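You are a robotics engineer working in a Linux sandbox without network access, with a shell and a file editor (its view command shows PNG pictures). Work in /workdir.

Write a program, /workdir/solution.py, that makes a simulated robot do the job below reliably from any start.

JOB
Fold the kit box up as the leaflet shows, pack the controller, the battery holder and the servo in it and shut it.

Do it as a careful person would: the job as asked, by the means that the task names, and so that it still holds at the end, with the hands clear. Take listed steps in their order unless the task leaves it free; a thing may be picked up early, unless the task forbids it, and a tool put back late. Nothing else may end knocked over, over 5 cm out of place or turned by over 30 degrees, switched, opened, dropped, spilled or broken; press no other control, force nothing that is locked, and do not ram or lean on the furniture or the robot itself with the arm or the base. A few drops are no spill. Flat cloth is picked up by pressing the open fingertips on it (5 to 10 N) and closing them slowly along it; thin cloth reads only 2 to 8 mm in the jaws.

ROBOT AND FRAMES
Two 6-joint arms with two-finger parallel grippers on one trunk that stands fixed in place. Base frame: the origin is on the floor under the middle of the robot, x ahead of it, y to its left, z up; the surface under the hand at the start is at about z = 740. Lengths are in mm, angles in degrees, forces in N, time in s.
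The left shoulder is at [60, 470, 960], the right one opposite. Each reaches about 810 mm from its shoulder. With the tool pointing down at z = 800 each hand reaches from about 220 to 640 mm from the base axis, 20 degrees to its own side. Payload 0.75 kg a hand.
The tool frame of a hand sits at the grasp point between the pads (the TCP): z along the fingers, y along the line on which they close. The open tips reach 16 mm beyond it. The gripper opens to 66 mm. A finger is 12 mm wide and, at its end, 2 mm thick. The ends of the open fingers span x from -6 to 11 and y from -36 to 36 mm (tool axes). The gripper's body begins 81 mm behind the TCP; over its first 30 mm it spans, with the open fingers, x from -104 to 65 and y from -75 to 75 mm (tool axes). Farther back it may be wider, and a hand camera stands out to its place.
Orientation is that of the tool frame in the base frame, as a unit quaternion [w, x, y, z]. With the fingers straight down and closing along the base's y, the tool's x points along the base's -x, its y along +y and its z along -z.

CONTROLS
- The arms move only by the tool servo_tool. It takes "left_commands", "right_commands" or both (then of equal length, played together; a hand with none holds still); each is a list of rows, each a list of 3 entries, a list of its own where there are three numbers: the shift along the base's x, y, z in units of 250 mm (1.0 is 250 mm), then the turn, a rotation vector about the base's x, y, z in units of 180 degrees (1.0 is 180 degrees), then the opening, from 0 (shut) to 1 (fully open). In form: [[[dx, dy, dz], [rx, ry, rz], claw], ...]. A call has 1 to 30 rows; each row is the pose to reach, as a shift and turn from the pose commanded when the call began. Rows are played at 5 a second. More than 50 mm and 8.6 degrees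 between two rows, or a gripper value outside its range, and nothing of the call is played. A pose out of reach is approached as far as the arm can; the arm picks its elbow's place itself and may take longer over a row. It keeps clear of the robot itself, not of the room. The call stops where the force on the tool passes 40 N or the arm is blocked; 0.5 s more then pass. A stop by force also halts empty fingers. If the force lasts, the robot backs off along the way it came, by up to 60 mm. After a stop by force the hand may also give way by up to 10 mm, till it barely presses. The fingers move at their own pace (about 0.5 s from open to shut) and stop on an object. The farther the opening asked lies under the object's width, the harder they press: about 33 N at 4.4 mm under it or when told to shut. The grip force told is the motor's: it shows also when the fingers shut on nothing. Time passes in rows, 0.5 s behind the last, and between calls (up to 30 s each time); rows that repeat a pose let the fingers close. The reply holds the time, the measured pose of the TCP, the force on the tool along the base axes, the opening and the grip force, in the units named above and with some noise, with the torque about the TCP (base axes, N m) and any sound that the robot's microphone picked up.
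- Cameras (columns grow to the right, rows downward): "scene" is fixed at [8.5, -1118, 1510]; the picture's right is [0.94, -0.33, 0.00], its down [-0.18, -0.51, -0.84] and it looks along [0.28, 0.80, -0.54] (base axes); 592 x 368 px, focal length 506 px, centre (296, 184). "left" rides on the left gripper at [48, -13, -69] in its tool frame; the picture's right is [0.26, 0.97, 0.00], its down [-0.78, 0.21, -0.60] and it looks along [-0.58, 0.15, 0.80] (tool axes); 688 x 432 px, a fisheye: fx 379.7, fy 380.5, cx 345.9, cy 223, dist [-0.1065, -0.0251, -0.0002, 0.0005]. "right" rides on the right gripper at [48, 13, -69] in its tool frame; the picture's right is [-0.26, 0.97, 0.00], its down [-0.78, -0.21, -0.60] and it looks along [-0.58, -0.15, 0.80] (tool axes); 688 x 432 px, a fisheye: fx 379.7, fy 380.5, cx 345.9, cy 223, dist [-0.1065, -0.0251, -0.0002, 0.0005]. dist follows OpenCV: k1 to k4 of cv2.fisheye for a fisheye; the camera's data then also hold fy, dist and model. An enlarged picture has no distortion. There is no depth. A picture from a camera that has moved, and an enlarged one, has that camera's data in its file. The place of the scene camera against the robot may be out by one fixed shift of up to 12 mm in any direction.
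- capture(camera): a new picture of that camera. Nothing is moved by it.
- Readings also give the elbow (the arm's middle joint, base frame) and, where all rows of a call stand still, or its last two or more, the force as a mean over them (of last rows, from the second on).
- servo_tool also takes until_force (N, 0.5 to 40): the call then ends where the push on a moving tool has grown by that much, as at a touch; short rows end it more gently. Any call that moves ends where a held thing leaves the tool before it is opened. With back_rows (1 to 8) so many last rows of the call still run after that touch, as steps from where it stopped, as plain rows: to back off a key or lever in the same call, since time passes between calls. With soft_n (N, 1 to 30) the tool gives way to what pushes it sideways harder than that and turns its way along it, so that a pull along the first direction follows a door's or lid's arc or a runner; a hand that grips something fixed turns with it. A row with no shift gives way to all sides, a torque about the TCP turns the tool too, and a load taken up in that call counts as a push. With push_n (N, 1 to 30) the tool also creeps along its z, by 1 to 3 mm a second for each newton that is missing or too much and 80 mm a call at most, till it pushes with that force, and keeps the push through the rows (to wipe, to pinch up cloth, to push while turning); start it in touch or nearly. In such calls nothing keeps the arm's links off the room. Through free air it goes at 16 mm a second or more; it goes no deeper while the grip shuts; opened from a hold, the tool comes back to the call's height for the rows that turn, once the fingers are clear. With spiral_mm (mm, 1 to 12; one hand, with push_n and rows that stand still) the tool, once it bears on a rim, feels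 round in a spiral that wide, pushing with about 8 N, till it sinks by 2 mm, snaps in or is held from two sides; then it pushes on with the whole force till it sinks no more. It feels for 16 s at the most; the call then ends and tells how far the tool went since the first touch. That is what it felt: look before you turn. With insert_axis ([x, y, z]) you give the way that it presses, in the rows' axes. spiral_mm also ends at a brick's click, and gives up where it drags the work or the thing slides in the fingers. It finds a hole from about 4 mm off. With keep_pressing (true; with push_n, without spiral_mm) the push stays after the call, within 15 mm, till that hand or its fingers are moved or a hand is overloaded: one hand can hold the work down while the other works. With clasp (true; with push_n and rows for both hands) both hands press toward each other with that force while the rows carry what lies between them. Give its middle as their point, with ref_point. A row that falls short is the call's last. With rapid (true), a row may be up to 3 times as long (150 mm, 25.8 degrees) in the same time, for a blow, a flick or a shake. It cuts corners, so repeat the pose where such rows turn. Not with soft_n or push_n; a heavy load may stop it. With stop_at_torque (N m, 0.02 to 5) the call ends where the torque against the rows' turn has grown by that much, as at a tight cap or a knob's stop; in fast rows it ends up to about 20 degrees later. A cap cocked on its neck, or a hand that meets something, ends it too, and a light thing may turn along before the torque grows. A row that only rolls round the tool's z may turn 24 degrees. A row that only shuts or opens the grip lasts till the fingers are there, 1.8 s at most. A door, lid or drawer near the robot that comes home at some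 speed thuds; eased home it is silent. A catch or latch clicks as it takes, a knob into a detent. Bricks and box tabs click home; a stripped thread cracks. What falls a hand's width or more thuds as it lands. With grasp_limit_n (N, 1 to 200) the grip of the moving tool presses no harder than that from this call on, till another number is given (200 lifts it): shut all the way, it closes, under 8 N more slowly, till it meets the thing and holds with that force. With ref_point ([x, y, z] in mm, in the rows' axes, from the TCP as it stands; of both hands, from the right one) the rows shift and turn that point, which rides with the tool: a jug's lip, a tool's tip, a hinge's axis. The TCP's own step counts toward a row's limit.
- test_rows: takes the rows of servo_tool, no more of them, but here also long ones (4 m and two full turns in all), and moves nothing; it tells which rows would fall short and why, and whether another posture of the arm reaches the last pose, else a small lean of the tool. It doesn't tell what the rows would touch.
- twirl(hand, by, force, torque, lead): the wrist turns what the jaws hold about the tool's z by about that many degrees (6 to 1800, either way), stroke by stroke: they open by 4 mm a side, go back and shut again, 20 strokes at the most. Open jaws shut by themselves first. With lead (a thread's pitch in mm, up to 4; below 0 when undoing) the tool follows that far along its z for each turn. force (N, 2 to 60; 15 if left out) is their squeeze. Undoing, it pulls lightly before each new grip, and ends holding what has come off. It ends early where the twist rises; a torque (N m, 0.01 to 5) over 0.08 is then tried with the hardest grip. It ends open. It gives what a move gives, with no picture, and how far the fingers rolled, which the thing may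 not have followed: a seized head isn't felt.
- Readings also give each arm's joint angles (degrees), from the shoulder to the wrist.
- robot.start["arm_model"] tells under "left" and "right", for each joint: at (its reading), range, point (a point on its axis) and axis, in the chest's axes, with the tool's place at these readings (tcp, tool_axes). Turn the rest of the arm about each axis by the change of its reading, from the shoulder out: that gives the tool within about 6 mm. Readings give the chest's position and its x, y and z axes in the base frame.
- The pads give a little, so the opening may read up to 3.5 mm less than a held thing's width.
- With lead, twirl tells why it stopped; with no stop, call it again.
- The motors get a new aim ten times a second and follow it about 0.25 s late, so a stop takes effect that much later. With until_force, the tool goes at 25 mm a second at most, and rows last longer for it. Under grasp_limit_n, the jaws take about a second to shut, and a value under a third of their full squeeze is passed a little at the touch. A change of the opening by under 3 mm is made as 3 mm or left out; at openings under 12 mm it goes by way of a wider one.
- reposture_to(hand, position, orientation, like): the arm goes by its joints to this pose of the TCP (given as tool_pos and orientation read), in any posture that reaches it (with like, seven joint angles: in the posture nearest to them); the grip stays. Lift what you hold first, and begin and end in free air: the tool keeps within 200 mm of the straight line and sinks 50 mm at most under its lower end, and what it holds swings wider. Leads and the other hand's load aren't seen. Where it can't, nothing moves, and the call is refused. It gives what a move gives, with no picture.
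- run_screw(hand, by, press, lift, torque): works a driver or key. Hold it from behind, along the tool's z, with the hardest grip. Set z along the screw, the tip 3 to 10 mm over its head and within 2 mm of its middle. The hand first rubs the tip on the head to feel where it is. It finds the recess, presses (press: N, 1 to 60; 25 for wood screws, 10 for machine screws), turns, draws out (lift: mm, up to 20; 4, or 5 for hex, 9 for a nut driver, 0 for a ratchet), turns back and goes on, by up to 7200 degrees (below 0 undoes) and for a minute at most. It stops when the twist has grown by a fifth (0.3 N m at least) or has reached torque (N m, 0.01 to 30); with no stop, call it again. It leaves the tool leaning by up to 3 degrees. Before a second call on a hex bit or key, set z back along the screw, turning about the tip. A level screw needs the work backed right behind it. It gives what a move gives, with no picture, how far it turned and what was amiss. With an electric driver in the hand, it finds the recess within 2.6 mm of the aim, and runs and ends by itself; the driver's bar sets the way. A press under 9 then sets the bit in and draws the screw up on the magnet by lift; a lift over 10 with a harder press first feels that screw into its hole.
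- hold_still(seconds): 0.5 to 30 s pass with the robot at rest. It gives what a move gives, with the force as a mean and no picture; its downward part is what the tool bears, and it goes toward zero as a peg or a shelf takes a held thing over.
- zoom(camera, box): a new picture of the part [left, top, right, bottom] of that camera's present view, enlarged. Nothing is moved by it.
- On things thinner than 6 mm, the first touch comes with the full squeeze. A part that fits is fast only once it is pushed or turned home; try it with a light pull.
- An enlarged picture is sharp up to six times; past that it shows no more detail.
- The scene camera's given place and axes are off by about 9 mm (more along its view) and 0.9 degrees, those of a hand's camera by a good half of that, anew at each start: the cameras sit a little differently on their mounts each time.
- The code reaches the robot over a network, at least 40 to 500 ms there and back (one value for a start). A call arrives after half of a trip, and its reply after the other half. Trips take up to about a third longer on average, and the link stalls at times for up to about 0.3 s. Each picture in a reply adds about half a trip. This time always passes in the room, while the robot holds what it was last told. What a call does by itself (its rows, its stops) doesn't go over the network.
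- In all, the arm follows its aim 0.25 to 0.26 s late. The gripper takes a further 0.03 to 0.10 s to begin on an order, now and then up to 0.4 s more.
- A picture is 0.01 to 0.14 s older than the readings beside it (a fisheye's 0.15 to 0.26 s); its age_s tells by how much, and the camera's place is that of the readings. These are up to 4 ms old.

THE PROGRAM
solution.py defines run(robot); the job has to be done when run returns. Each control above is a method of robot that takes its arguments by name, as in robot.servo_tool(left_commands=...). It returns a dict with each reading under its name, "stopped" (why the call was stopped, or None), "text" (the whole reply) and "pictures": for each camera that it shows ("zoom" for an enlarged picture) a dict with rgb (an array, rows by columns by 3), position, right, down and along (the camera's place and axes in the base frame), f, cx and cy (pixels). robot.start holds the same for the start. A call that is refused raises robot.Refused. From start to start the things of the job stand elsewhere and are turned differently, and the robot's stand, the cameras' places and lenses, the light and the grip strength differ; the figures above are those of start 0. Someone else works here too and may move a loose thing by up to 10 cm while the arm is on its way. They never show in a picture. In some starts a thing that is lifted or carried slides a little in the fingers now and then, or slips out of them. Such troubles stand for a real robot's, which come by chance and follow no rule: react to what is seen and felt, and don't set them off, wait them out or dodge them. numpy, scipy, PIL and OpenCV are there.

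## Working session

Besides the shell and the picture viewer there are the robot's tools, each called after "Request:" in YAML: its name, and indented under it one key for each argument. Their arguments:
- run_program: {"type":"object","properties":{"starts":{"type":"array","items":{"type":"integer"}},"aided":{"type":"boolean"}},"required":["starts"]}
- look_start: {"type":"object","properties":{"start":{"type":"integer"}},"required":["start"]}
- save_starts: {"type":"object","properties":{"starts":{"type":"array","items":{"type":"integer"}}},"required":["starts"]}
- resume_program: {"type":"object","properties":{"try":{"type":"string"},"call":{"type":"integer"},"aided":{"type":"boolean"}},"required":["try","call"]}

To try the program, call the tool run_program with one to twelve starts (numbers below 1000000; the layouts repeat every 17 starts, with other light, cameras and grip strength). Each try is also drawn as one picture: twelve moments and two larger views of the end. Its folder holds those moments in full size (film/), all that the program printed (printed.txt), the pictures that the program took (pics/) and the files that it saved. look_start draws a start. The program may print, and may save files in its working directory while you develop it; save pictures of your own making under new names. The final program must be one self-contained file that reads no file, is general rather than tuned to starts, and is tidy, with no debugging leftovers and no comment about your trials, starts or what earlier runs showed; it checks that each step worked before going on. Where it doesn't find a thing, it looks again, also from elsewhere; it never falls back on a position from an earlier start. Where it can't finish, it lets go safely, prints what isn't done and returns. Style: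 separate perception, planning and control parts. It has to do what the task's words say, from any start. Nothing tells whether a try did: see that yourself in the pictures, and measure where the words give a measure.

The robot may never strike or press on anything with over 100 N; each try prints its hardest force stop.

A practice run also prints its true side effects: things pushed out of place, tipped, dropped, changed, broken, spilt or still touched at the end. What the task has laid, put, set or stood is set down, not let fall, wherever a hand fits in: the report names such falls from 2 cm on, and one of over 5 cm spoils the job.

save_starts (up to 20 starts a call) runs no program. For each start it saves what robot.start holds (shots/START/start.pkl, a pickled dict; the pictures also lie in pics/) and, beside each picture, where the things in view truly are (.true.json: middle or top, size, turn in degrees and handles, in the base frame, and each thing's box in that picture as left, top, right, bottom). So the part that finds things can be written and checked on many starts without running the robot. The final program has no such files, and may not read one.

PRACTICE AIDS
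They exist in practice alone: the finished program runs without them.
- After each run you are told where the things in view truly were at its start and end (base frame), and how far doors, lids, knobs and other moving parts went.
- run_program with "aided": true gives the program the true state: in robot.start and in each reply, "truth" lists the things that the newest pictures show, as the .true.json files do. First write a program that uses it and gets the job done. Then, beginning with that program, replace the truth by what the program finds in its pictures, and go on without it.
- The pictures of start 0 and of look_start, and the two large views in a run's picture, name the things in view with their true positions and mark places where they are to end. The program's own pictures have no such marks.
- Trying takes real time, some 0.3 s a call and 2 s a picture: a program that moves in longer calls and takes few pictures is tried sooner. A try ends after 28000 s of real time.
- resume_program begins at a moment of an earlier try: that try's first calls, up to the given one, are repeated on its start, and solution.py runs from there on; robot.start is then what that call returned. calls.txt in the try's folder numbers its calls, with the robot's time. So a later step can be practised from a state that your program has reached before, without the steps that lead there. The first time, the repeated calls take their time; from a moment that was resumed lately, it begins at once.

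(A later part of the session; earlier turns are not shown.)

```bash
cd /workdir && cat src/c_control.py src/b_things.py
```

```text
# ----------------------------------------------------------------------------------------
# Control
# ----------------------------------------------------------------------------------------

Waypoint = namedtuple("Waypoint", "pose opening speed push", defaults=[np.zeros(3)])
ROWS_PER_SECOND = 5
ROWS_PER_CALL = 30
FAST, BRISK, SLOW, CREEP = 160.0, 70.0, 35.0, 15.0


class Stopped(Failed):
    """A move was stopped by the robot."""


class Trailing:
    """Learns how far an arm's joints come to rest from their command.

    A joint stays behind by its friction's play and sags under the arm's weight. The command itself
    is known only up to a fixed shift and turn, since rows are relative. A Kalman filter estimates
    [shift 3, turn 3, play 6, the shoulder's play by load 1, bias 6, sag 4] from the ends of moves
    through free air."""

    def __init__(self, side):
        self.side = side
        self.x = np.r_[1, 0, 8, 0, -0.3, 0, 0.16, 0.5, 0.5, 0.11, 0.21, 0.2, 0.06, np.zeros(6), 0.13, 0.1, 0.26, 0.05]
        self.P = np.diag(np.r_[2, 2, 4, 0.4, 0.2, 0.2, 0.03, 0.1, 0.07, [0.04] * 3, 0.01, [0.07] * 6,
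                               0.015, 0.02, 0.08, 0.1] ** 2)

    def offsets(self, q, sense):
        """Matrix from play, bias and sag to the joints' offsets."""
        load = weight_torques(self.side, q)
        return np.hstack([-np.diag(sense), -np.diag(load * sense)[:, 1:2], np.eye(6), np.diag(load)[:, 1:5]])

    def command(self, q, sense, push):
        """Pose to command so that the joints, turning in the given sense, arrive at q and the
        fingertips push with the given force."""
        aim = q - self.offsets(q, sense) @ self.x[6:]
        if push.any():
            aim += push @ jacobian(self.side, q)[:3] / JOINT_STIFFNESS
        pose = forward(self.side, aim)
        return Pose(pose.p - self.x[:3], pose.R @ turn(-self.x[3:6]))

    def learn(self, wanted, sense, reached):
        back = np.linalg.inv(jacobian(self.side, wanted))
        H = np.hstack([back[:, :3], back[:, 3:] @ forward(self.side, wanted).R, self.offsets(wanted, sense)])
        noise = back @ np.diag([0.65] * 3 + [0.25] * 3) ** 2 @ back.T + np.diag(0.07 + (sense == 0) * 0.7) ** 2
        self.P += np.diag(np.r_[[0.1] * 3, np.zeros(10), [0.02] * 3, [0.04] * 3, np.zeros(4)] ** 2)
        miss, spread = wrap(reached - wanted), H @ self.P @ H.T + noise
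        surprise = max(1, miss @ np.linalg.solve(spread, miss) / 15)
        gain = self.P @ H.T @ np.linalg.inv(surprise * spread)
        self.x = self.x + gain @ miss
        self.P = self.P - gain @ H @ self.P

    def doubt_command(self):
        self.P[:6, :6] += np.diag([3.0] * 3 + [0.4] * 3) ** 2


class Arm:
    """One arm: turns paths of the true hand into rows for the motors."""

    def __init__(self, name, start, calibration):
        self.name, self.side, self.calibration = name, SIDES[name], calibration
        self.trailing = Trailing(self.side)
        self.note(start)
        self.commanded = Pose(read_pose(start, name).p, DOWN)
        self.goal, self.opening, self.push = self.pose, min(self.width, FULL_OPENING), np.zeros(3)
        self.wanted, self.sense, self.jaws = self.q, np.zeros(6), self.opening

    def note(self, reply):
        self.q = inverse(self.side, read_pose(reply, self.name))
        self.width = reply[self.name + "_gripper_width"]
        self.force = np.array(reply[self.name + "_force"])

    @property
    def pose(self):
        """Where the hand truly is."""
        return self.calibration.hand(self.q)

    def margin(self, pose):
        return joint_margin(self.calibration.joints(pose))

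    def sample(self, path):
        """Hand poses and openings along the path, one for each row."""
        samples, pose, opening, push = [], self.goal, self.opening, self.push
        for point in path:
            twist = pose.twist_to(point.pose)
            length = max(np.linalg.norm(twist[:3]), np.linalg.norm(twist[3:] @ pose.R * [3.5, 3.5, 1.8]))
            count = max(1, int(np.ceil(length / point.speed * ROWS_PER_SECOND - 0.2)))
            samples += [(pose.nudged(twist * part), opening + (point.opening - opening) * part, push + (point.push - push) * part)
                        for part in np.arange(1, count + 1) / count]
            pose, opening, push = point.pose, point.opening, point.push
        return samples

    def rows(self, samples):
        """Rows for one call, each joint led by its play."""
        rows, origin = [], self.commanded @ Pose(-TCP_TO_TIP)
        for pose, opening, push in samples:
            q = self.calibration.joints(pose) if np.abs(self.goal.twist_to(pose)).max() > 1e-3 else self.wanted
            moving = np.abs(q - self.wanted) > 0.04
            self.sense = np.where(moving, np.sign(q - self.wanted), self.sense)
            self.wanted = np.where(moving, q, self.wanted)
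            self.commanded = self.trailing.command(self.wanted, self.sense, push)
            twist = origin.twist_to(self.commanded @ Pose(-TCP_TO_TIP))
            if abs(opening - self.jaws) > 3 or not 0 < opening < FULL_OPENING:
                self.jaws = float(min(opening, FULL_OPENING) * (opening > 7))
            rows.append([(twist[:3] / 250).tolist(), (twist[3:] / 180).tolist(), self.jaws / FULL_OPENING])
            self.goal, self.opening, self.push = pose, opening, push
        return rows

    def rebase(self):
        """A stop leaves a command that just holds the hand where it is."""
        self.trailing.doubt_command()
        self.commanded = self.trailing.command(self.q, np.zeros(6), np.zeros(3))

    def give_up_goal(self):
        self.goal, self.push, self.wanted, self.sense = self.pose, np.zeros(3), self.q, np.zeros(6)


class Motion:
    """Plays paths on one arm or on both together."""

    def __init__(self, robot, calibrations):
        self.robot = robot
        self.arms = {name: Arm(name, robot.start, calibrations[name]) for name in SIDES}
        self.clicks = 0

    def play(self, paths, free=False, **options):
        """Follow {arm name: [Waypoint]}. With free, the paths end in free air and the arms'
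        trailing is learnt there."""
        samples = {name: self.arms[name].sample(path) for name, path in paths.items()}
        count = max(map(len, samples.values())) + (2 if free else 0)
        for name, poses in samples.items():
            if min(self.arms[name].margin(pose) for pose, _, _ in poses[::-2]) < min(0, joint_margin(self.arms[name].q) - 2):
                raise Failed(f"the {name} arm cannot reach")
            poses += [poses[-1]] * (count - len(poses))
        done = 0
        while done < count:
            size = -(-(count - done) // -(-(count - done) // ROWS_PER_CALL))
            reply = self.send({name: poses[done:done + size] for name, poses in samples.items()}, options)
            reason = reply["stopped"] or next((key for key in reply if "out of reach" in key), None)
            done += self.carry_on(reason, samples, count, free) if reason else size
        for name in paths if free else ():
            arm = self.arms[name]
            arm.trailing.learn(arm.wanted, arm.sense, arm.q)

    def send(self, samples, options):
        before = {name: self.arms[name].commanded for name in samples}
        rows = {name + "_commands": self.arms[name].rows(poses) for name, poses in samples.items()}
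        try:
            reply = self.robot.servo_tool(rapid=True, **rows, **options)
        except self.robot.Refused as refusal:
            for name, commanded in before.items():
                self.arms[name].commanded = commanded
                self.arms[name].give_up_goal()
            raise Stopped(str(refusal)) from refusal
        self.clicks += sum(key.count("click") + str(value).count("click") for key, value in reply.items() if "heard" in key)
        for arm in self.arms.values():
            arm.note(reply)
        return reply

    def carry_on(self, reason, samples, count, free):
        """The rows played before a stop. Card that gives between the fingers while it is folded reads as
        a lost load, after which both arms take their paths and pushes up again; any other stop is raised."""
        row = not free and re.search(r"row (\d+).*left the tool", reason)
        for name, arm in self.arms.items():
            arm.rebase()
            samples.setdefault(name, [(arm.goal, arm.opening, arm.push)] * count)
            if not row:
                arm.give_up_goal()
        if not row:
            raise Stopped(reason)
        return max(1, int(row[1]))


# ----------------------------------------------------------------------------------------
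# Perception: the three parts, each found by a coloured mark, and the room on the table
# ----------------------------------------------------------------------------------------

def blue_case(rgb):
    return [(rgb[..., 2] > 1.25 * rgb[..., 0]) & (rgb[..., 2] > rgb[..., 0] + 18)]


def green_cells(rgb):
    return [shrunk(grown(rgb[..., 1] > 1.2 * np.maximum(rgb[..., 0], rgb[..., 2]) + 8, 8), 8)]


def red_label(rgb):
    """Red with white print on it, at several levels: only a narrow dark rim parts it from the table."""
    lit = np.where(rgb[..., 0] > 1.1 * rgb[..., 1], rgb[..., 0] - 0.4 * rgb[..., 1], 0)
    return [lit > level for level in (140, 120, 103, 88, 75, 63, 52)]


Part = namedtuple("Part", "masks level depth size on_black width")
PARTS = {"battery holder": Part(green_cells, 16, 3, (68.5, 36), False, 40),
         "servo": Part(red_label, 20, 0, (21, 33), True, 40),
         "controller": Part(blue_case, 20, 20, (73, 49), False, 50)}


def black_share(picture, contour):
    """How much of the band round an outline is black."""
    inside = cv2.drawContours(np.zeros(picture.smooth.shape[:2], np.uint8), [contour], 0, 1, cv2.FILLED) > 0
    red = picture.smooth[..., 0]
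    return (red[grown(inside, 3) & ~grown(inside, 1)] < 0.55 * np.median(red[inside])).mean()


def fit_mark(picture, camera, part, contour, height):
    """Misfit and place of a part at a height, if the outline is its mark. A colour that runs down
    the part's sides to some depth widens the outline towards the camera."""
    outline = np.float32(picture.on_level(camera, contour[:, 0], part.level + height))
    centre, size, yaw = cv2.minAreaRect(outline)
    fits = []
    for sides, turned in ((size, yaw), (size[::-1], yaw + 90)):
        mark = on_table([*centre, turned, part.level + height])
        eye, excess = mark.local(camera.p), np.subtract(sides, part.size)
        widened = excess.clip(0, np.abs(eye[:2]) * part.depth / (abs(eye[2]) + part.depth))
        misfit = np.abs(excess - widened).max() / (2 + np.linalg.norm(eye) / 100)
        middle = mark.apply([*(-np.sign(eye[:2]) * widened / 2), 0])
        fits.append((misfit + (cv2.contourArea(outline) < 0.8 * np.prod(size)), (*middle[:2], wrap(turned, 180), height)))
    return min(fits)


def find_part(picture, camera, part, heights=(0.0,)):
    """The part's place (x, y, yaw, height), if its whole mark shows while it lies at one of
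    the heights, most likely the first. It is gripped across that yaw."""
    best, found = 1.0, None
    for mask in part.masks(picture.smooth):
        contours, nesting = cv2.findContours(np.uint8(mask), cv2.RETR_CCOMP, cv2.CHAIN_APPROX_NONE)
        outer = [contour for k, contour in enumerate(contours) if len(contour) >= 40 and nesting[0, k, 3] < 0]
        for contour, height in product(outer, heights):
            misfit, place = fit_mark(picture, camera, part, contour, height)
            misfit += abs(height - heights[0]) / 50
            if misfit < best and (not part.on_black or black_share(picture, contour) > 0.45):
                best, found = misfit, np.array(place)
    return found


class Room:
    """What the hand cameras have shown of the table: where it is bare, and where the leaflet's
    stand, which leans away from the robot, has its foot."""

    LEAN, NEAREST_FOOT, FAR = 0.68, 440.0, 2000.0

    def __init__(self):
        self.table, self.pale = np.zeros((2, *TABLE_CELLS.shape[:2]), bool)
        self.foot = np.full(TABLE_CELLS.shape[1], self.FAR)

    @staticmethod
    def cells(points):
        cells = np.rint((np.asarray(points)[..., :2] - TABLE_CELLS[0, 0, :2]) / CELL)
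        return cells.clip(0, np.array(TABLE_CELLS.shape[:2]) - 1).astype(np.int32)

    def add_blank(self, box):
        """What lies under the flat blank is no part of the stand."""
        covered = np.zeros(self.table.shape, np.uint8)
        for panel in PANELS.values():
            cv2.fillPoly(covered, [self.cells(box.apply(panel.outline))[:, ::-1]], 1)
        self.table |= grown(covered, 1)

    def add(self, picture, camera):
        """Only bright table counts as bare: the fingers take on its colour, too."""
        view, x = top_view(picture, camera), TABLE_CELLS[..., 0]
        steep = np.linalg.norm(TABLE_CELLS - camera.p, axis=-1) < 2.4 * (camera.p[2] - TABLE_Z)
        table = steep & is_table(view)
        if table.any():
            self.table |= table & (view[..., 0] > 0.6 * np.median(view[table, 0]))
        self.pale |= steep & is_pale(view)
        stand = grown(shrunk(self.pale & ~self.table & (x > self.NEAREST_FOOT), 4), 4)
        behind_table = np.roll(shrunk(self.table, 1), 4, axis=0)
        self.foot = minimum_filter1d(median_filter(np.where(stand & behind_table, x, self.FAR).min(0), 11), 7)

    def clearance(self, points):
        """How far each point stays in front of the stand."""
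        return self.foot[self.cells(points)[..., 1]] + self.LEAN * (points[..., 2] - TABLE_Z) - points[..., 0]

    def has_shown(self, points):
        """Whether most of the table round each of the points has been seen."""
        return (cv2.blur(np.float32(self.table | self.pale), (45, 45))[tuple(self.cells(points).T)] > 0.8).all()

    def bare_spots(self, radius):
        """Points on the table with nothing but table around them."""
        return TABLE_CELLS[::4, ::4][shrunk(self.table, round(radius / CELL))[::4, ::4]]
```

```bash
cd /workdir && cat src/a_model.py
```

```text
"""Folds a roll-end kit box, packs three parts in it and shuts it.

Parts of this file: models (arms, hands, box), perception, control, planning, job.
The box frame has its origin in the middle of the box's floor, on the table: u runs
across the box away from the robot, v towards the double front wall, z up.
"""
import re
from collections import namedtuple
from contextlib import suppress
from functools import cache, partial
from itertools import product

import cv2
import numpy as np
from scipy.linalg import block_diag
from scipy.ndimage import median_filter, minimum_filter1d
from scipy.optimize import least_squares
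from scipy.spatial import cKDTree
from scipy.spatial.transform import Rotation

# ----------------------------------------------------------------------------------------
# Models: frames
# ----------------------------------------------------------------------------------------

TABLE_Z = 740.0
UP = np.array([0.0, 0.0, 1.0])
DOWN = np.diag([-1.0, 1.0, -1.0])


class Failed(Exception):
    """A step of the job cannot be completed."""


def turn(vector):
    """Rotation matrix of a rotation vector in degrees."""
    return cv2.Rodrigues(np.radians(np.asarray(vector, float)))[0]


def turn_of(matrix):
    """Rotation vector in degrees of a rotation matrix."""
    return Rotation.from_matrix(matrix).as_rotvec(degrees=True)


def about_x(angle):
    return turn([angle, 0, 0])


def about_y(angle):
    return turn([0, angle, 0])


def about_z(angle):
    return turn([0, 0, angle])


def sin(angle):
    return np.sin(np.radians(angle))


def cos(angle):
    return np.cos(np.radians(angle))


def heading(x, y):
    return np.degrees(np.arctan2(y, x))


def wrap(angle, period=360.0):
    return (angle + period / 2) % period - period / 2


def unit(vectors):
    return vectors / (np.linalg.norm(vectors, axis=-1, keepdims=True) + 1e-12)


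class Pose:
    """A rigid frame: origin p and axes R."""

    def __init__(self, p=(0, 0, 0), R=np.eye(3)):
        self.p, self.R = np.array(p, float), np.array(R, float)

    def __matmul__(self, other):
        return Pose(self.p + self.R @ other.p, self.R @ other.R)

    def inverse(self):
        return Pose(-self.p @ self.R, self.R.T)

    def apply(self, points):
        return np.asarray(points, float) @ self.R.T + self.p

    def local(self, points):
        return (np.asarray(points, float) - self.p) @ self.R

    def shifted(self, shift):
        return Pose(self.p + shift, self.R)

    def nudged(self, twist):
        """Shifted by twist[:3] and turned about its own origin by twist[3:]."""
        return Pose(self.p + twist[:3], turn(twist[3:]) @ self.R)

    def twist_to(self, other):
        return np.r_[other.p - self.p, turn_of(other.R @ self.R.T)]


def on_table(place):
    """Frame for a place (x, y, yaw) on the table, or (x, y, yaw, height) over it."""
    return Pose([place[0], place[1], TABLE_Z + sum(place[3:])], about_z(place[2]))


# ----------------------------------------------------------------------------------------
# Models: arms and hands. A hand's pose is that of the point midway between its fingertips.
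# ----------------------------------------------------------------------------------------

SIDES = {"left": -1, "right": 1}
OTHER = {"left": "right", "right": "left"}
UPPER_ARM = np.array([60.0, 0.0, 300.0])
FOREARM = 300.0
TCP_TO_TIP = np.array([2.5, 0.0, 16.0])
WRIST_TO_TIP = TCP_TO_TIP + [0.0, 0.0, 199.7]
FULL_OPENING = 66.0
JOINT_LOW = np.array([-170.0, -100.0, 20.0, -170.0, 10.0, -172.0])
JOINT_HIGH = np.array([170.0, 68.0, 175.0, 170.0, 124.0, 172.0])
JOINT_STIFFNESS = np.array([58.0, 52.0, 79.0, 21.0, 21.0, 15.0])  # N mm per square degree
PLATFORM_EDGE, PLATFORM_TOP = 172.0, 832.0


def shoulder(side):
    return np.array([60.0, -470.0 * side, 960.0])


def linkage(side, q):
    """A point on each joint's axis, the axes and the hand's pose for the six joint angles."""
    base = about_z(side * q[0])
    elbow = shoulder(side) + base @ about_y(q[1]) @ UPPER_ARM
    forearm = base @ about_y(q[1] + q[2]) @ about_z(side * q[3])
    wrist = elbow + FOREARM * forearm[:, 2]
    hand = forearm @ about_y(q[4]) @ about_z(side * q[5])
    points = np.array([shoulder(side), shoulder(side), elbow, wrist, wrist, wrist])
    axes = np.array([side * UP, base[:, 1], base[:, 1], side * forearm[:, 2], forearm[:, 1], side * hand[:, 2]])
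    return points, axes, Pose(wrist + hand @ WRIST_TO_TIP, hand)


def forward(side, q):
    return linkage(side, q)[2]


def jacobian(side, q):
    """Shift and turn of the hand for a degree of each joint."""
    points, axes, hand = linkage(side, q)
    return np.hstack([np.radians(np.cross(axes, hand.p - points)), axes]).T


def weight_torques(side, q):
    """What the arm's own weight puts on each joint, in N m."""
    points, axes, hand = linkage(side, q)
    foot, elbow, wrist = points[1:4]
    centres = np.array([(foot + 2 * elbow) / 3, 0.65 * elbow + 0.35 * wrist, 0.15 * elbow + 0.85 * wrist,
                        wrist + 45 * hand.R[:, 2], wrist + hand.R @ [-15, 0, 110]])
    carried = np.triu(np.ones((6, 5)), -1) * [0.8, 0.8, 0.32, 0.4, 0.7]
    levers = carried @ centres - carried.sum(1)[:, None] * points
    return (axes * np.cross(levers, -0.00981 * UP)).sum(1)


def inverse(side, pose):
    """Joint angles, elbow up, for a hand pose; the arm is stretched if it is too far."""
    wrist = pose.p - pose.R @ WRIST_TO_TIP - shoulder(side)
    upper, crank = np.linalg.norm(UPPER_ARM), heading(UPPER_ARM[2], UPPER_ARM[0])
    reach = min(np.linalg.norm(wrist), upper + FOREARM - 0.01)
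    bend = np.degrees(np.arccos((reach**2 - upper**2 - FOREARM**2) / (2 * upper * FOREARM)))
    rise = np.degrees(np.arccos((reach**2 + upper**2 - FOREARM**2) / (2 * upper * reach)))
    swing = heading(wrist[0], wrist[1])
    lean = heading(wrist[2], np.hypot(wrist[0], wrist[1])) - rise
    M = (about_z(swing) @ about_y(lean + bend)).T @ pose.R
    pitch = heading(M[2, 2], np.hypot(M[0, 2], M[1, 2]))
    return np.array([side * swing, lean - crank, bend + crank,
                     side * heading(M[0, 2], M[1, 2]), pitch, side * heading(-M[2, 0], M[2, 1])])


def joint_margin(q):
    """Degrees by which the joint nearest to the end of its range stays within it."""
    return min((q - JOINT_LOW).min(), (JOINT_HIGH - q).min())


def read_pose(reply, name):
    """Hand pose as the motors tell it."""
    w, x, y, z = reply[name + "_orientation"]
    return Pose(reply[name + "_tool_pos"], Rotation.from_quat([x, y, z, w]).as_matrix()) @ Pose(TCP_TO_TIP)


@cache
def hand_hull(opening):
    """Points over the surface of the fingers, their rail, the cameras and the wrist, in the hand's frame."""
    points = [(x, s * (opening / 2 + y), -h) for s in (-1, 1) for h in range(0, 90, 14)
              for x in (-5 - 0.33 * min(h, 67), 5 + 0.3 * min(h, 67)) for y in (0.1 * h, 2.4 + 0.42 * min(h, 56))]
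    for low, high in (((-21, -75, 90), (17, 75, 114)), ((17, -33, 85), (63, 33, 110)),
                      ((-113, -21, 112), (-21, 21, 160)), ((-32, -35, 114), (28, 35, 240))):
        grid = [np.linspace(a, b, 2 + (b - a) // 25) for a, b in zip(low, high)]
        points += [(x, y, -h) for x in grid[0] for y in grid[1] for h in grid[2]]
    return np.array(points)


def finger_outline(opening):
    """Points on the fingers' edges as the hand camera sees them, the edges' directions and
    a point within each finger, in the hand's frame."""
    points, along, within = [], [], []
    for s in (-1, 1):
        y = s * opening / 2
        edges = (([5.0, y + 2.35 * s, 0], [0.202, 0.43 * s, -1], np.linspace(2, 36, 14)),
                 ([-4.8, y - 0.12 * s, 0], [-0.368, 0.104 * s, -1], np.linspace(2, 50, 16)),
                 ([0, y - 0.12 * s, 0], [1, 0, 0], np.linspace(-3, 3, 8)))
        for start, direction, steps in edges:
            points += [np.array(start) + step * np.array(direction) for step in steps]
            along += [direction] * len(steps)
            within += [[0, y + 2 * s, -10]] * len(steps)
    return np.array(points), np.array(along, float), np.array(within, float)


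# ----------------------------------------------------------------------------------------
# Models: the box, as panels that hinge on each other. Outlines are those of the flat blank.
# ----------------------------------------------------------------------------------------

CARD = 2.8
HALF_WIDTH = 91.5
HALF_DEPTH = 86.6
WALL = 51.0
EAR_CREASE = 83.2
INNER_CREASE = 144.5
WING_CREASE = 86.8
WING = 42.2
LID = 163.0
FLAP = 43.4
LID_CREASE = HALF_DEPTH + WALL
FLAP_CREASE = LID_CREASE + LID

Panel = namedtuple("Panel", "parent crease outward outline")


def _panel(parent, crease, outward, outline, mirror=1):
    flip = np.array([mirror, 1, 1])
    return Panel(parent, np.array([*crease, CARD / 2]) * flip, np.array([*outward, 0.0]) * flip,
                 np.array([(*corner, CARD / 2) for corner in outline[::mirror]]) * flip)


def _both_halves(half):
    return half + [(-u, v) for u, v in half[::-1]]


ACROSS = {1: "far", -1: "near"}


def side_name(s):
    return ACROSS[s] + " side"


def ear_name(s, end):
    return ACROSS[s] + (" front ear" if end > 0 else " back ear")


def _panels():
    panels = {
        "floor": _panel(None, (0, HALF_DEPTH), (0, -1), _both_halves([(91.5, -86.6), (91.5, 86.6)])),
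        "front": _panel("floor", (0, HALF_DEPTH), (0, 1), _both_halves([(92.5, 86.6), (92.5, 137.6)])),
        "top": _panel("front", (0, LID_CREASE), (0, 1), _both_halves([(88.5, 137.6), (88.2, 144.5)])),
        "inner": _panel("top", (0, INNER_CREASE), (0, 1), _both_halves(
            [(88.2, 144.5), (85.5, 195.4), (67, 195.4), (65, 198.2), (35, 198.2), (33, 195.4)])),
        "back": _panel("floor", (0, -HALF_DEPTH), (0, -1), _both_halves([(91, -137.6), (91, -86.6)])),
        "lid": _panel("back", (0, -LID_CREASE), (0, -1), _both_halves([(86.8, -300.6), (86.8, -137.6)])),
        "flap": _panel("lid", (0, -FLAP_CREASE), (0, -1), _both_halves([(70, -344), (82, -300.6)])),
    }
    for s, name in ACROSS.items():
        side = side_name(s)
        panels[side] = _panel("floor", (HALF_WIDTH, 0), (1, 0),
                              [(91.5, -83.2), (142.3, -83.2), (142.3, 83.2), (91.5, 83.2)], s)
        panels[ear_name(s, 1)] = _panel(side, (118, EAR_CREASE), (0, 1), [
            (94.7, 83.2), (140, 83.2), (140, 125), (130, 144.5), (94.7, 144.5)], s)
        panels[ear_name(s, -1)] = _panel(side, (118, -EAR_CREASE), (0, -1), [
            (94.7, -142), (130, -142), (140, -122.5), (140, -83.2), (94.7, -83.2)], s)
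        panels[name + " wing"] = _panel("lid", (WING_CREASE, -219), (1, 0), [
            (86.8, -295), (129, -278.5), (129, -192), (114, -164), (103.5, -152), (96, -147), (86.8, -145)], s)
    return panels


PANELS = _panels()
HINGES = list(PANELS)
SLOTS = [_panel(None, (0, 0), (0, 1), [(33, 79), (33, 83.5), (67, 83.5), (67, 79)], s).outline for s in (1, -1)]
TRAY_HINGES = [name for name in HINGES if name.endswith(("front", "top", "inner", "side", "ear"))]
OUTER_WALLS = [name for name in HINGES if name.endswith(("front", "back", "side", "wing", "flap"))]


def fold_axis(name):
    outward = PANELS[name].outward
    return np.array([outward[1], -outward[0], 0.0])


def chain_of(name):
    """A panel and all that lie between it and the table."""
    return [name] + chain_of(PANELS[name].parent) if name else []


def panel_frames(angles):
    """For each panel the motion from the flat blank to its folded place, in the box frame."""
    frames = {}
    for name in HINGES:
        panel = PANELS[name]
        R = turn(angles[name] * fold_axis(name))
        frames[name] = frames.get(panel.parent, Pose()) @ Pose(panel.crease - R @ panel.crease, R)
    return frames


def hinge_lines(frames):
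    """A point on each crease and its axis, in the box frame."""
    return (np.array([frames[name].apply(PANELS[name].crease) for name in HINGES]),
            np.array([frames[name].R @ fold_axis(name) for name in HINGES]))
```

```bash
cd /workdir && cat src/b_perception.py src/b_tracking.py
```

```text
# ----------------------------------------------------------------------------------------
# Perception: pictures and calibration
# ----------------------------------------------------------------------------------------

CELL = 4.0
TABLE_CELLS = np.stack(np.meshgrid(np.arange(60, 860, CELL), np.arange(-760, 760, CELL), [TABLE_Z], indexing="ij"),
                       axis=-1)[:, :, 0]


class Picture:
    """A picture with its lens and the camera pose that came with it."""

    def __init__(self, camera, data):
        self.camera = camera
        self.smooth = cv2.GaussianBlur(np.asarray(data["rgb"], np.float32), (0, 0), 0.7)
        axes = np.stack([data["right"], data["down"], data["along"]], axis=1)
        self.told = Pose(data["position"], Rotation.from_matrix(axes).as_matrix())
        self.focal = np.array([data["f"], data.get("fy", data["f"])])
        self.fisheye = data.get("dist") if data.get("model") == "fisheye" else None
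        self.centre = np.array([data["cx"], data["cy"]]) - (0.5 if self.fisheye is None else 0.0)

    def project(self, points):
        """Pixels of points in the camera's frame."""
        if self.fisheye is None:
            return self.centre + self.focal * points[..., :2] / np.maximum(points[..., 2:], 1.0)
        radius = np.hypot(points[..., :1], points[..., 1:2]) + 1e-9
        return self.centre + self.focal * points[..., :2] * self.bent(np.arctan2(radius, points[..., 2:])) / radius

    def bent(self, angle):
        return angle * np.polyval([*self.fisheye[::-1], 1.0], np.minimum(angle, 1.3) ** 2)

    def on_level(self, camera, pixels, height):
        """Where the rays of a hand camera's pixels meet the level at a height over the table."""
        flat, angles = (pixels - self.centre) / self.focal, np.linspace(0, 1.3, 200)
        angle = np.interp(np.linalg.norm(flat, axis=1), self.bent(angles), angles)[:, None]
        rays = np.hstack([unit(flat) * np.sin(angle), np.cos(angle)]) @ camera.R.T
        return (camera.p + rays * (TABLE_Z + height - camera.p[2]) / np.minimum(rays[:, 2:], -0.05))[:, :2]

    def profiles(self, pixels, normals, reach):
        """Colours along the normals through the pixels, every half pixel."""
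        steps = np.arange(-reach, reach + 0.1, 0.5)
        at = (pixels[:, None] + steps[None, :, None] * normals[:, None]).astype(np.float32)
        return steps, cv2.remap(self.smooth, at[..., 0], at[..., 1], cv2.INTER_LINEAR, borderValue=(np.nan,) * 3)

    def dark_masses(self):
        """Where the robot's own black limbs show."""
        return grown(shrunk(self.smooth.max(-1) < 70, 6), 6)


def top_view(picture, camera):
    """The picture laid out on the table's cells."""
    at = picture.project(camera.local(TABLE_CELLS)).astype(np.float32)
    return cv2.remap(picture.smooth, at[..., 0], at[..., 1], cv2.INTER_LINEAR)


def grown(mask, radius):
    return cv2.dilate(np.uint8(mask), cv2.getStructuringElement(cv2.MORPH_ELLIPSE, (2 * radius + 1,) * 2)) > 0


def shrunk(mask, radius):
    return ~grown(~mask, radius)


def edge_normals(project, points, along, outside):
    """Pixels of edge points and the edges' normals there, towards the outside points."""
    pixels = project(points)
    tangent = unit(project(points + along) - pixels)
    normals = np.stack([tangent[:, 1], -tangent[:, 0]], axis=1)
    return pixels, normals * np.where(((project(outside) - pixels) * normals).sum(1) < 0, -1, 1)[:, None]


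def strongest_step(picture, pixels, normals, reach, strength):
    """Along each normal the place where strength(inside, just inside, just outside, outside)
    of the colours peaks, and that peak."""
    steps, colours = picture.profiles(pixels, normals, reach + 4)
    score = np.nan_to_num(strength(colours[:, :-16], colours[:, 6:-10], colours[:, 10:-6], colours[:, 16:]))
    best, row = score.argmax(1).clip(1, score.shape[1] - 2), np.arange(len(score))
    before, peak, after = score[row, best - 1], score[row, best], score[row, best + 1]
    fine = np.clip(0.25 * (before - after) / (before - 2 * peak + after - 1e-6), -0.25, 0.25)
    return pixels + normals * (steps[best + 8] + fine)[:, None], peak * (peak >= before) * (peak >= after)


def value_at(mask, pixels):
    """A mask's values at the pixels; False outside of it."""
    cell = np.rint(pixels + 1).clip(0, np.array(mask.shape[::-1]) + 1).astype(int)
    return np.pad(mask, 1)[cell[..., 1], cell[..., 0]]


def brightness(rgb):
    return rgb @ np.float32([0.4, 0.5, 0.1])


def is_table(rgb):
    red, green, blue = np.moveaxis(np.float32(rgb), -1, 0)
    return (red > 1.3 * green) & (red > 1.3 * blue) & (red > 45) & (green < 2.1 * blue)


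def is_pale(rgb):
    rgb = np.float32(rgb)
    return (rgb.min(-1) > 0.62 * rgb.max(-1)) & (rgb[..., 1] > 85)


class Calibration:
    """How one arm and its camera differ from what the robot tells."""

    SPREAD = np.r_[1.2, 0.8, 0.8, 2.5, 2.5, 2.0, [2.0] * 3, 0.4, 0.4, 0.4, 0.4, [0.6] * 3, [0.25] * 3]

    def __init__(self, name, start):
        self.side = SIDES[name]
        self.told_mount = read_pose(start, name).inverse() @ Picture(name, start["pictures"][name]).told
        self.mount, self.seated = self.told_mount, False
        self.errors = np.zeros(len(self.SPREAD))

    def hand(self, q, errors=None):
        """True hand pose for the motors' angles. The errors are the joints' zeros, the shift
        and tilt of the arm's foot, the bending of two links and the camera's seat."""
        e = self.errors if errors is None else errors
        bending = np.array([0, e[11] * (q[1] - 35) / 30, e[12] * (q[2] - 75) / 30, 0, 0, 0])
        foot = Pose(shoulder(self.side))
        return foot.nudged(np.r_[e[6:11], 0]) @ foot.inverse() @ forward(self.side, q + e[:6] + bending)

    def joints(self, pose):
        """The motors' angles for a true hand pose."""
        ideal = inverse(self.side, pose)
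        q = ideal - self.errors[:6]
        for _ in range(2):
            q = q + wrap(ideal - inverse(self.side, self.hand(q)))
        return q

    def joints_at(self, picture):
        return inverse(self.side, picture.told @ self.told_mount.inverse())

    def camera(self, q, errors=None):
        e = self.errors if errors is None else errors
        return self.hand(q, e) @ Pose().nudged(e[13:]) @ self.mount

    def camera_of(self, picture):
        return self.camera(self.joints_at(picture))

    def seat_camera(self, picture):
        """Find how the camera sits from the outline of the fully open fingers."""
        points, along, within = finger_outline(FULL_OPENING)
        twist, weights = np.zeros(6), 0.3 / np.array([4, 4, 6, 0.5, 0.5, 0.5])

        def seen(twist, at=points):
            return picture.project(self.told_mount.nudged(twist).local(at))

        def off_finger(inside, near, far, _):
            return brightness(far - near) * (brightness(inside) < 65)

        for reach in (40, 25, 12, 6, 3):
            pixels, normals = edge_normals(lambda at: seen(twist, at), points, along, within)
            found, peak = strongest_step(picture, pixels, -normals, reach, off_finger)
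            fit = least_squares(lambda t: np.r_[((seen(t) - found) * normals).sum(1)[peak > 15], t * weights],
                                twist, loss="soft_l1", f_scale=reach / 10)
            twist = fit.x
        if (np.abs(fit.fun[:-6]) < 0.8).sum() >= 0.75 * len(points):
            self.mount, self.seated = self.told_mount.nudged(twist), True


# ----------------------------------------------------------------------------------------
# Perception: the box, found by fitting the rims of its panels to the edges of the card
# ----------------------------------------------------------------------------------------

class CardEdges:
    """The places in a picture where pale card ends in a brown cut or against the table."""

    TURN_WEIGHT = 25.0

    def __init__(self, picture):
        blue = picture.smooth[..., 2]
        rows, columns = np.nonzero(cv2.Canny(blue.astype(np.uint8), 40, 60, L2gradient=True))
        slope = np.gradient(cv2.GaussianBlur(blue, (0, 0), 1.0))
        normals = -unit(np.stack([slope[1][rows, columns], slope[0][rows, columns]], axis=1))

        def off_card(inside, near, far, outside):
            def warm(colour):
                ratio = (colour + 1) / (inside + 1)
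                return (ratio[..., 2] < 0.75) & (ratio[..., 0] > 1.2 * ratio[..., 2])
            return (near - far)[..., 2] * is_pale(inside) * (warm(far) | warm(outside))

        pixels, peak = strongest_step(picture, np.stack([columns, rows], axis=1), normals, 1.5, off_card)
        keep = (peak > 18) & ~value_at(grown(picture.dark_masses(), 4), pixels)
        self.pixels, self.normals = pixels[keep], normals[keep]
        self.tree = cKDTree(np.hstack([self.pixels, self.TURN_WEIGHT * self.normals]))

    def nearest(self, pixels, normals):
        """For each pixel the nearest like edge: how far along the normal, and how far in all."""
        if not len(self.pixels):
            return np.zeros(len(pixels)), np.full(len(pixels), np.inf)
        index = self.tree.query(np.hstack([pixels, self.TURN_WEIGHT * normals]))[1]
        step = self.pixels[index] - pixels
        across = (step * normals).sum(1)
        beside = np.maximum(np.linalg.norm(step - across[:, None] * normals, axis=1) - 4, 0)
        alike = (self.normals[index] * normals).sum(1) > 0.85
        return across, np.where(alike, np.hypot(across, beside), np.inf)


class Rims:
    """Points along the outlines of all panels, and which of them a camera can make out."""

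    CORNER = np.array([-160, -360])

    def __init__(self):
        self.map = np.full((580, 320), -1, np.int32)
        loops = [(k, panel.outline) for k, panel in enumerate(PANELS.values())]
        for k, outline in loops:
            cv2.fillPoly(self.map, [np.rint(outline[:, :2] - self.CORNER).astype(np.int32)], k)
        loops += [(0, slot) for slot in SLOTS]
        for slot in SLOTS:
            cv2.fillPoly(self.map, [np.rint(slot[:, :2] - self.CORNER).astype(np.int32)], -1)
        samples = [(k, a + unit(b - a) * step, unit(b - a))
                   for k, outline in loops for a, b in zip(outline, np.roll(outline, -1, axis=0))
                   for length in [np.linalg.norm(b - a)] if length > 10
                   for step in np.linspace(4, length - 4, int(length / 5))]
        self.panel, self.points, self.along = map(np.array, zip(*samples))
        self.outward = np.cross(self.along, UP)
        self.cut = self.panel_at(self.points + 1.6 * self.outward) < 0
        self.moved_by = np.array([[hinge in chain_of(name) for hinge in HINGES] for name in PANELS])[self.panel]

    def panel_at(self, points):
        cell = np.rint(points[:, :2] - self.CORNER).clip(0, np.array(self.map.shape[::-1]) - 1).astype(int)
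        return self.map[cell[:, 1], cell[:, 0]]

    def first_card(self, frames, eye, points):
        """The panel that the ray from the eye through each point meets first, or -1, and how far beyond the point."""
        distance = np.linalg.norm(points - eye, axis=1)
        first, nearest = np.full(len(points), -1), np.full(len(points), np.inf)
        for k, frame in enumerate(frames.values()):
            origin, rays = frame.local(eye), (points - eye) @ frame.R / distance[:, None]
            length = (CARD / 2 - origin[2]) / (rays[:, 2] + 1e-9)
            hit = (0 < length) & (length < nearest) & (self.panel_at(origin + length[:, None] * rays) == k)
            first[hit], nearest[hit] = k, length[hit]
        return first, nearest - distance

    def seen_from(self, eye, frames):
        """Indices and places of the rim points that show from the eye, the directions along the rims and
        those away from the pale card. An outer wall that faces the table takes on its colour, so that its
        rim shows only against other card."""
        pale = np.array([name not in OUTER_WALLS or frame.local(eye)[2] > 0 or frame.R[2, 2] < -0.5
                         for name, frame in frames.items()] + [False])
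        R = np.array([frame.R for frame in frames.values()])[self.panel]
        points, along, outward = (np.einsum("nij,nj->ni", R, v) for v in (self.points, self.along, self.outward))
        points += np.array([frame.p for frame in frames.values()])[self.panel]
        back, sign = unit(eye - points), np.where(pale[self.panel], 1, -1)[:, None]
        facing = (back * R[:, :, 2]).sum(1)
        near_side = R[:, :, 2] * np.sign(facing)[:, None] * CARD / 2
        creased = outward * ~self.cut[:, None]
        unhidden = self.first_card(frames, eye, points + near_side - 2 * creased)[1] > -1
        points += sign * near_side + 0.3 * CARD * creased
        before_card = pale[self.first_card(frames, eye, points + 2.5 * outward)[0]]
        shows_cut = self.cut & ((back * outward).sum(1) > 0.25)
        shows = np.where(pale[self.panel], shows_cut | ~before_card, shows_cut & before_card)
        index = np.nonzero(unhidden & (np.abs(facing) > 0.06) & shows)[0]
        return index, points[index], along[index], (sign * outward)[index]


RIMS = Rims()
Sighting = namedtuple("Sighting", "camera angles information support count")


class BoxFit:
    """Fits the camera's pose in the box frame and the hinge angles to one picture."""

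    def __init__(self, picture):
        self.picture, self.edges = picture, CardEdges(picture)
        open_view = is_pale(picture.smooth) | is_table(picture.smooth)
        self.clear = cv2.blur(open_view.astype(np.float32), (21, 21), borderType=cv2.BORDER_CONSTANT) > 0.55

    def match(self, camera, angles):
        """The rim points in clear view, with their distances to the picture's edges."""
        index, points, along, outward = RIMS.seen_from(camera.p, panel_frames(angles))
        pixels, normals = edge_normals(lambda at: self.picture.project(camera.local(at)), points, along, points + outward)
        keep = value_at(self.clear, pixels)
        return index[keep], points[keep], pixels[keep], normals[keep], *self.edges.nearest(pixels[keep], normals[keep])

    def agreement(self, camera, angles, tolerance, hinge=None):
        """Rim points that lie on an edge, less half of those that do not."""
        index, *_, distance = self.match(camera, angles)
        if hinge:
            distance = distance[RIMS.moved_by[index, HINGES.index(hinge)]]
        return (1.5 * np.exp(-(distance / tolerance) ** 2) - 0.5).sum()

    def refine(self, camera, angles, prior, scales):
        """Robust Gauss-Newton steps; the prior is (camera, angles, information matrix). At the
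        finest scale only those panels count of whose rim a good part is found."""
        for scale in scales:
            index, points, pixels, normals, across, distance = self.match(camera, angles)
            slope = np.stack([((self.picture.project(camera.local(points + step)) - pixels) * normals).sum(1)
                              for step in 0.1 * np.eye(3)], axis=1) * 10
            pivots, axes = hinge_lines(panel_frames(angles))
            swing = (np.cross(axes, points[:, None] - pivots) * slope[:, None]).sum(2) * RIMS.moved_by[index]
            J = np.hstack([-slope, -np.radians(np.cross(points - camera.p, slope)), np.radians(swing)])
            noise = 1.0 + (1.0 + 2.0 * ~RIMS.cut[index]) * np.linalg.norm(slope, axis=1) * 0.5
            weight = 1 / (1 + (distance / scale) ** 2) ** 2 / (noise**2 + scale**2 / 4)
            on_edge, panel = distance < 1.0 + 1.2 * np.linalg.norm(slope, axis=1), RIMS.panel[index]
            if scale <= 2:
                weight *= (np.bincount(panel, on_edge - 0.4) > 1.5)[panel]
            information = J.T @ (J * weight[:, None])
            astray = np.r_[prior[0].twist_to(camera), [angles[name] - prior[1][name] for name in HINGES]]
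            step = np.linalg.solve(information + prior[2], J.T @ (weight * across) - prior[2] @ astray)
            camera, angles = camera.nudged(step[:6]), {name: angles[name] + by for name, by in zip(HINGES, step[6:])}
        return Sighting(camera, angles, information, on_edge.sum() / max(len(index), 1), int(on_edge.sum()))

    def sight(self, camera, angles, covariance):
        """The best fit near a guess with the given covariance."""
        prior = (camera, angles, np.linalg.inv(covariance))
        rough = self.refine(camera, angles, prior, (30, 20, 12, 8))
        camera, angles = rough.camera, rough.angles
        for name, doubt in zip(HINGES, np.sqrt(np.diag(covariance)[6:])):
            if doubt > 4:
                tried = [angles[name], *(prior[1][name] + np.arange(-2.5 * doubt, 2.5 * doubt, 3.0))]
                angles[name] = max(tried, key=lambda angle: self.agreement(camera, {**angles, name: angle}, 5, name)
                                   - ((angle - prior[1][name]) / doubt) ** 2)
        return self.refine(camera, angles, prior, (8, 5, 3, 2.5, 2))


FARTHEST_BOX = 570.0


def locate_box(picture, camera, angles, near, yaws):
    """The box's rough place: where, within the arms' reach, its outline best matches the picture laid out on the table."""
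    view = top_view(picture, camera)
    pale, table = np.float32(is_pale(view)), np.float32(is_table(view))
    frames, half, best = panel_frames(angles), 100, (-np.inf, None)
    for yaw in yaws:
        box, inside = on_table([*near[:2], yaw]), np.zeros((2 * half + 1,) * 2, np.uint8)
        for name, panel in PANELS.items():
            rays = box.apply(frames[name].apply(panel.outline)) - camera.p
            shadow = camera.p + rays * (TABLE_Z - camera.p[2]) / np.minimum(rays[:, 2:], -20)
            cv2.fillPoly(inside, [np.rint((shadow - box.p)[:, 1::-1] / CELL + half).astype(np.int32)], 1)
        around = grown(inside, 4) & (inside == 0)
        score = sum(cv2.filter2D(evidence, -1, np.float32(mask), borderType=cv2.BORDER_CONSTANT)
                    for evidence, mask in ((0.3 * pale - table, inside), (table - pale, around)))
        score[TABLE_CELLS[..., 0] > FARTHEST_BOX] = -np.inf
        cell = np.unravel_index(score.argmax(), score.shape)
        if score[cell] > best[0]:
            best = (score[cell], np.array([*TABLE_CELLS[cell][:2], yaw]))
    return best[1]


class Tracker:
    """A Kalman filter over both arms' calibrations, the box's place and its hinge angles."""

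    SCATTER = np.diag([1.0] * 3 + [0.25] * 3 + [0.2] * len(HINGES)) ** 2

    def __init__(self, calibrations):
        self.calibrations = calibrations
        own, size = 3 + len(HINGES), len(Calibration.SPREAD)
        self.parts = {name: slice(own + k * size, own + (k + 1) * size) for k, name in enumerate(SIDES)}
        self.x = np.zeros(own + 2 * size)
        self.P = np.diag(np.r_[np.full(own, 0.2), Calibration.SPREAD, Calibration.SPREAD] ** 2)

    @property
    def place(self):
        return self.x[:3].copy()

    @property
    def box(self):
        return on_table(self.x[:3])

    @property
    def angles(self):
        return dict(zip(HINGES, self.x[3:]))

    def doubt(self, hinge):
        return np.sqrt(np.diag(self.P)[3 + HINGES.index(hinge)])

    def assume(self, index, value, doubt):
        self.x[index], self.P[index], self.P[:, index] = value, 0, 0
        self.P[index, index] = doubt**2

    def moved(self, place, doubt):
        """The box is now within so many mm of the place."""
        for index, share in enumerate((1, 1, 0.35)):
            self.assume(index, place[index], doubt * share)

    def folded(self, hinge, angle, doubt):
        self.assume(3 + HINGES.index(hinge), angle, doubt)

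    def expected(self, name, q, x):
        """The camera's pose in the box frame for a state, and the matrix of its and the angles' slopes."""
        def camera(state):
            return on_table(state[:3]).inverse() @ self.calibrations[name].camera(q, state[self.parts[name]])

        pose, H = camera(x), np.eye(len(self.SCATTER), len(x), -3)
        for k in [0, 1, 2, *range(len(x))[self.parts[name]]]:
            H[:6, k] = pose.twist_to(camera(x + 0.01 * (np.arange(len(x)) == k))) * 100
        return pose, H

    def sight(self, fit, q):
        """The best fit to a picture near the present state, with that state."""
        camera, H = self.expected(fit.picture.camera, q, self.x)
        return fit.sight(camera, self.angles, H @ self.P @ H.T + self.SCATTER), self.x.copy(), self.P.copy()

    def absorb(self, name, q, sighting):
        x = self.x
        for _ in range(2):
            camera, H = self.expected(name, q, x)
            weight = np.linalg.inv(H @ self.P @ H.T + self.SCATTER)
            misfit = np.r_[camera.twist_to(sighting.camera), list(sighting.angles.values()) - x[3:3 + len(HINGES)]]
            x = self.x + self.P @ H.T @ weight @ (misfit + H @ (x - self.x))
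        learnt = weight - weight @ np.linalg.inv(weight + sighting.information) @ weight
        self.x, self.P = x, self.P - self.P @ H.T @ learnt @ H @ self.P
        self.P = (self.P + self.P.T) / 2
        for name, part in self.parts.items():
            self.calibrations[name].errors = x[part].copy()

    def update(self, picture):
        """Update from a hand camera's picture and tell whether the box showed. Unless it shows
        clearly where it is expected, all of the picture is searched, as it may have been moved."""
        fit, calibration = BoxFit(picture), self.calibrations[picture.camera]
        q = calibration.joints_at(picture)
        tried = [self.sight(fit, q)]
        if tried[0][0].count < 35 or tried[0][0].support < 0.65:
            search = partial(locate_box, picture, calibration.camera(q), self.angles)
            place = search(self.place, self.place[2] + np.arange(-42, 43, 6))
            self.moved(search(place, place[2] + np.arange(-6, 7, 2)), 15)
            tried.append(self.sight(fit, q))
        for least, (self.sighting, self.x, self.P) in reversed(list(zip((0.48, 0.7), tried))):
            if self.sighting.count >= max(35, tried[0][0].count) and self.sighting.support >= least:
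                self.absorb(picture.camera, q, self.sighting)
                return True
        return False
```

```bash
cd /workdir && cat dev/build.py; cat dev/exp.py; cat dev/m.sh; ls dev; ls runs/072_start33 runs/072_start33/pics | head -60; grep -n "scan\|^ *3[01] " runs/072_start33/log.txt | head -30
```

```text
import sys,glob,base64
src=''.join(open(f).read() for f in sorted(glob.glob('/workdir/src/*.py')))
if len(sys.argv)>1:
    src+=open('/workdir/dev/harness.py').read()
    src+='STATE=%r\n'%(base64.b64encode(open(sys.argv[2],'rb').read()) if len(sys.argv)>2 else None)
    src+=open(sys.argv[1]).read()
open('/workdir/solution.py','w').write(src); compile(src,'s','exec')
def exp(j,r): todo(j,0,retry=True)
# m.sh RUN FROMSTEP [TOSTEP] [file]: compact log
f=$(ls -d /workdir/runs/$1* | tail -1)/${4:-moves.txt}
sed -n "/^## $2 /,/^## $((${3:-98}+1)) /p" $f | grep -v '^STATE' | sed -E 's/ +/ /g; s/\[ /[/g; s/ \]/]/g; s/ tilt 0//; s/stopped in //; s/: the held thing left.*/ slip/; s/\. / /g; s/\.\]/]/g'
build.py
cal1.py
cal2.py
cal3.py
cal4.py
cal5.py
clear.py
core.py
dr.sh
dry.py
dry2.py
e1.py
ev.py
evd.py
exp.py
exp_close.py
exp_close2.py
exp_pack.py
exp_tab.py
fing1.py
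fing2.py
geo.py
harness.py
id1.py
id2.py
id3.py
id4.py
l.sh
last.sh
leaf.json
leaf.py
lib0.py
lidlib.py
logs.sh
m.sh
mont.py
ortho0.py
ortho4.png
ov.py
parts1.py
parts2.py
plat.py
plat2.py
room1.py
room2.py
room3.py
t.py
top1.py
v1.py
v2.py
vis0.py
runs/072_start33:
c001_scene.jpg
c003_left.jpg
c004_right.jpg
c006_left.jpg
c007_right.jpg
c009_left.jpg
c010_right.jpg
c012_left.jpg
c014_left.jpg
c016_left.jpg
c021_left.jpg
c023_left.jpg
c028_left.jpg
c030_left.jpg
c036_left.jpg
c037_right.jpg
c040_left.jpg
c046_left.jpg
c047_right.jpg
c050_left.jpg
c054_left.jpg
c055_right.jpg
c058_left.jpg
c062_left.jpg
c063_right.jpg
c066_left.jpg
c070_left.jpg
c071_right.jpg
calls.txt
film
film.png
log.txt
moves.txt
pics
printed.txt
rec.pkl
solution.py
state_1.pkl
state_2.pkl
state_3.pkl

runs/072_start33/pics:
000_left.json
000_left.png
000_right.json
000_right.png
000_scene.json
000_scene.png
001_scene.json
001_scene.png
003_left.json
003_left.png
004_right.json
004_right.png
007_left.json
007_left.png
008_right.json
008_right.png
010_left.json
```

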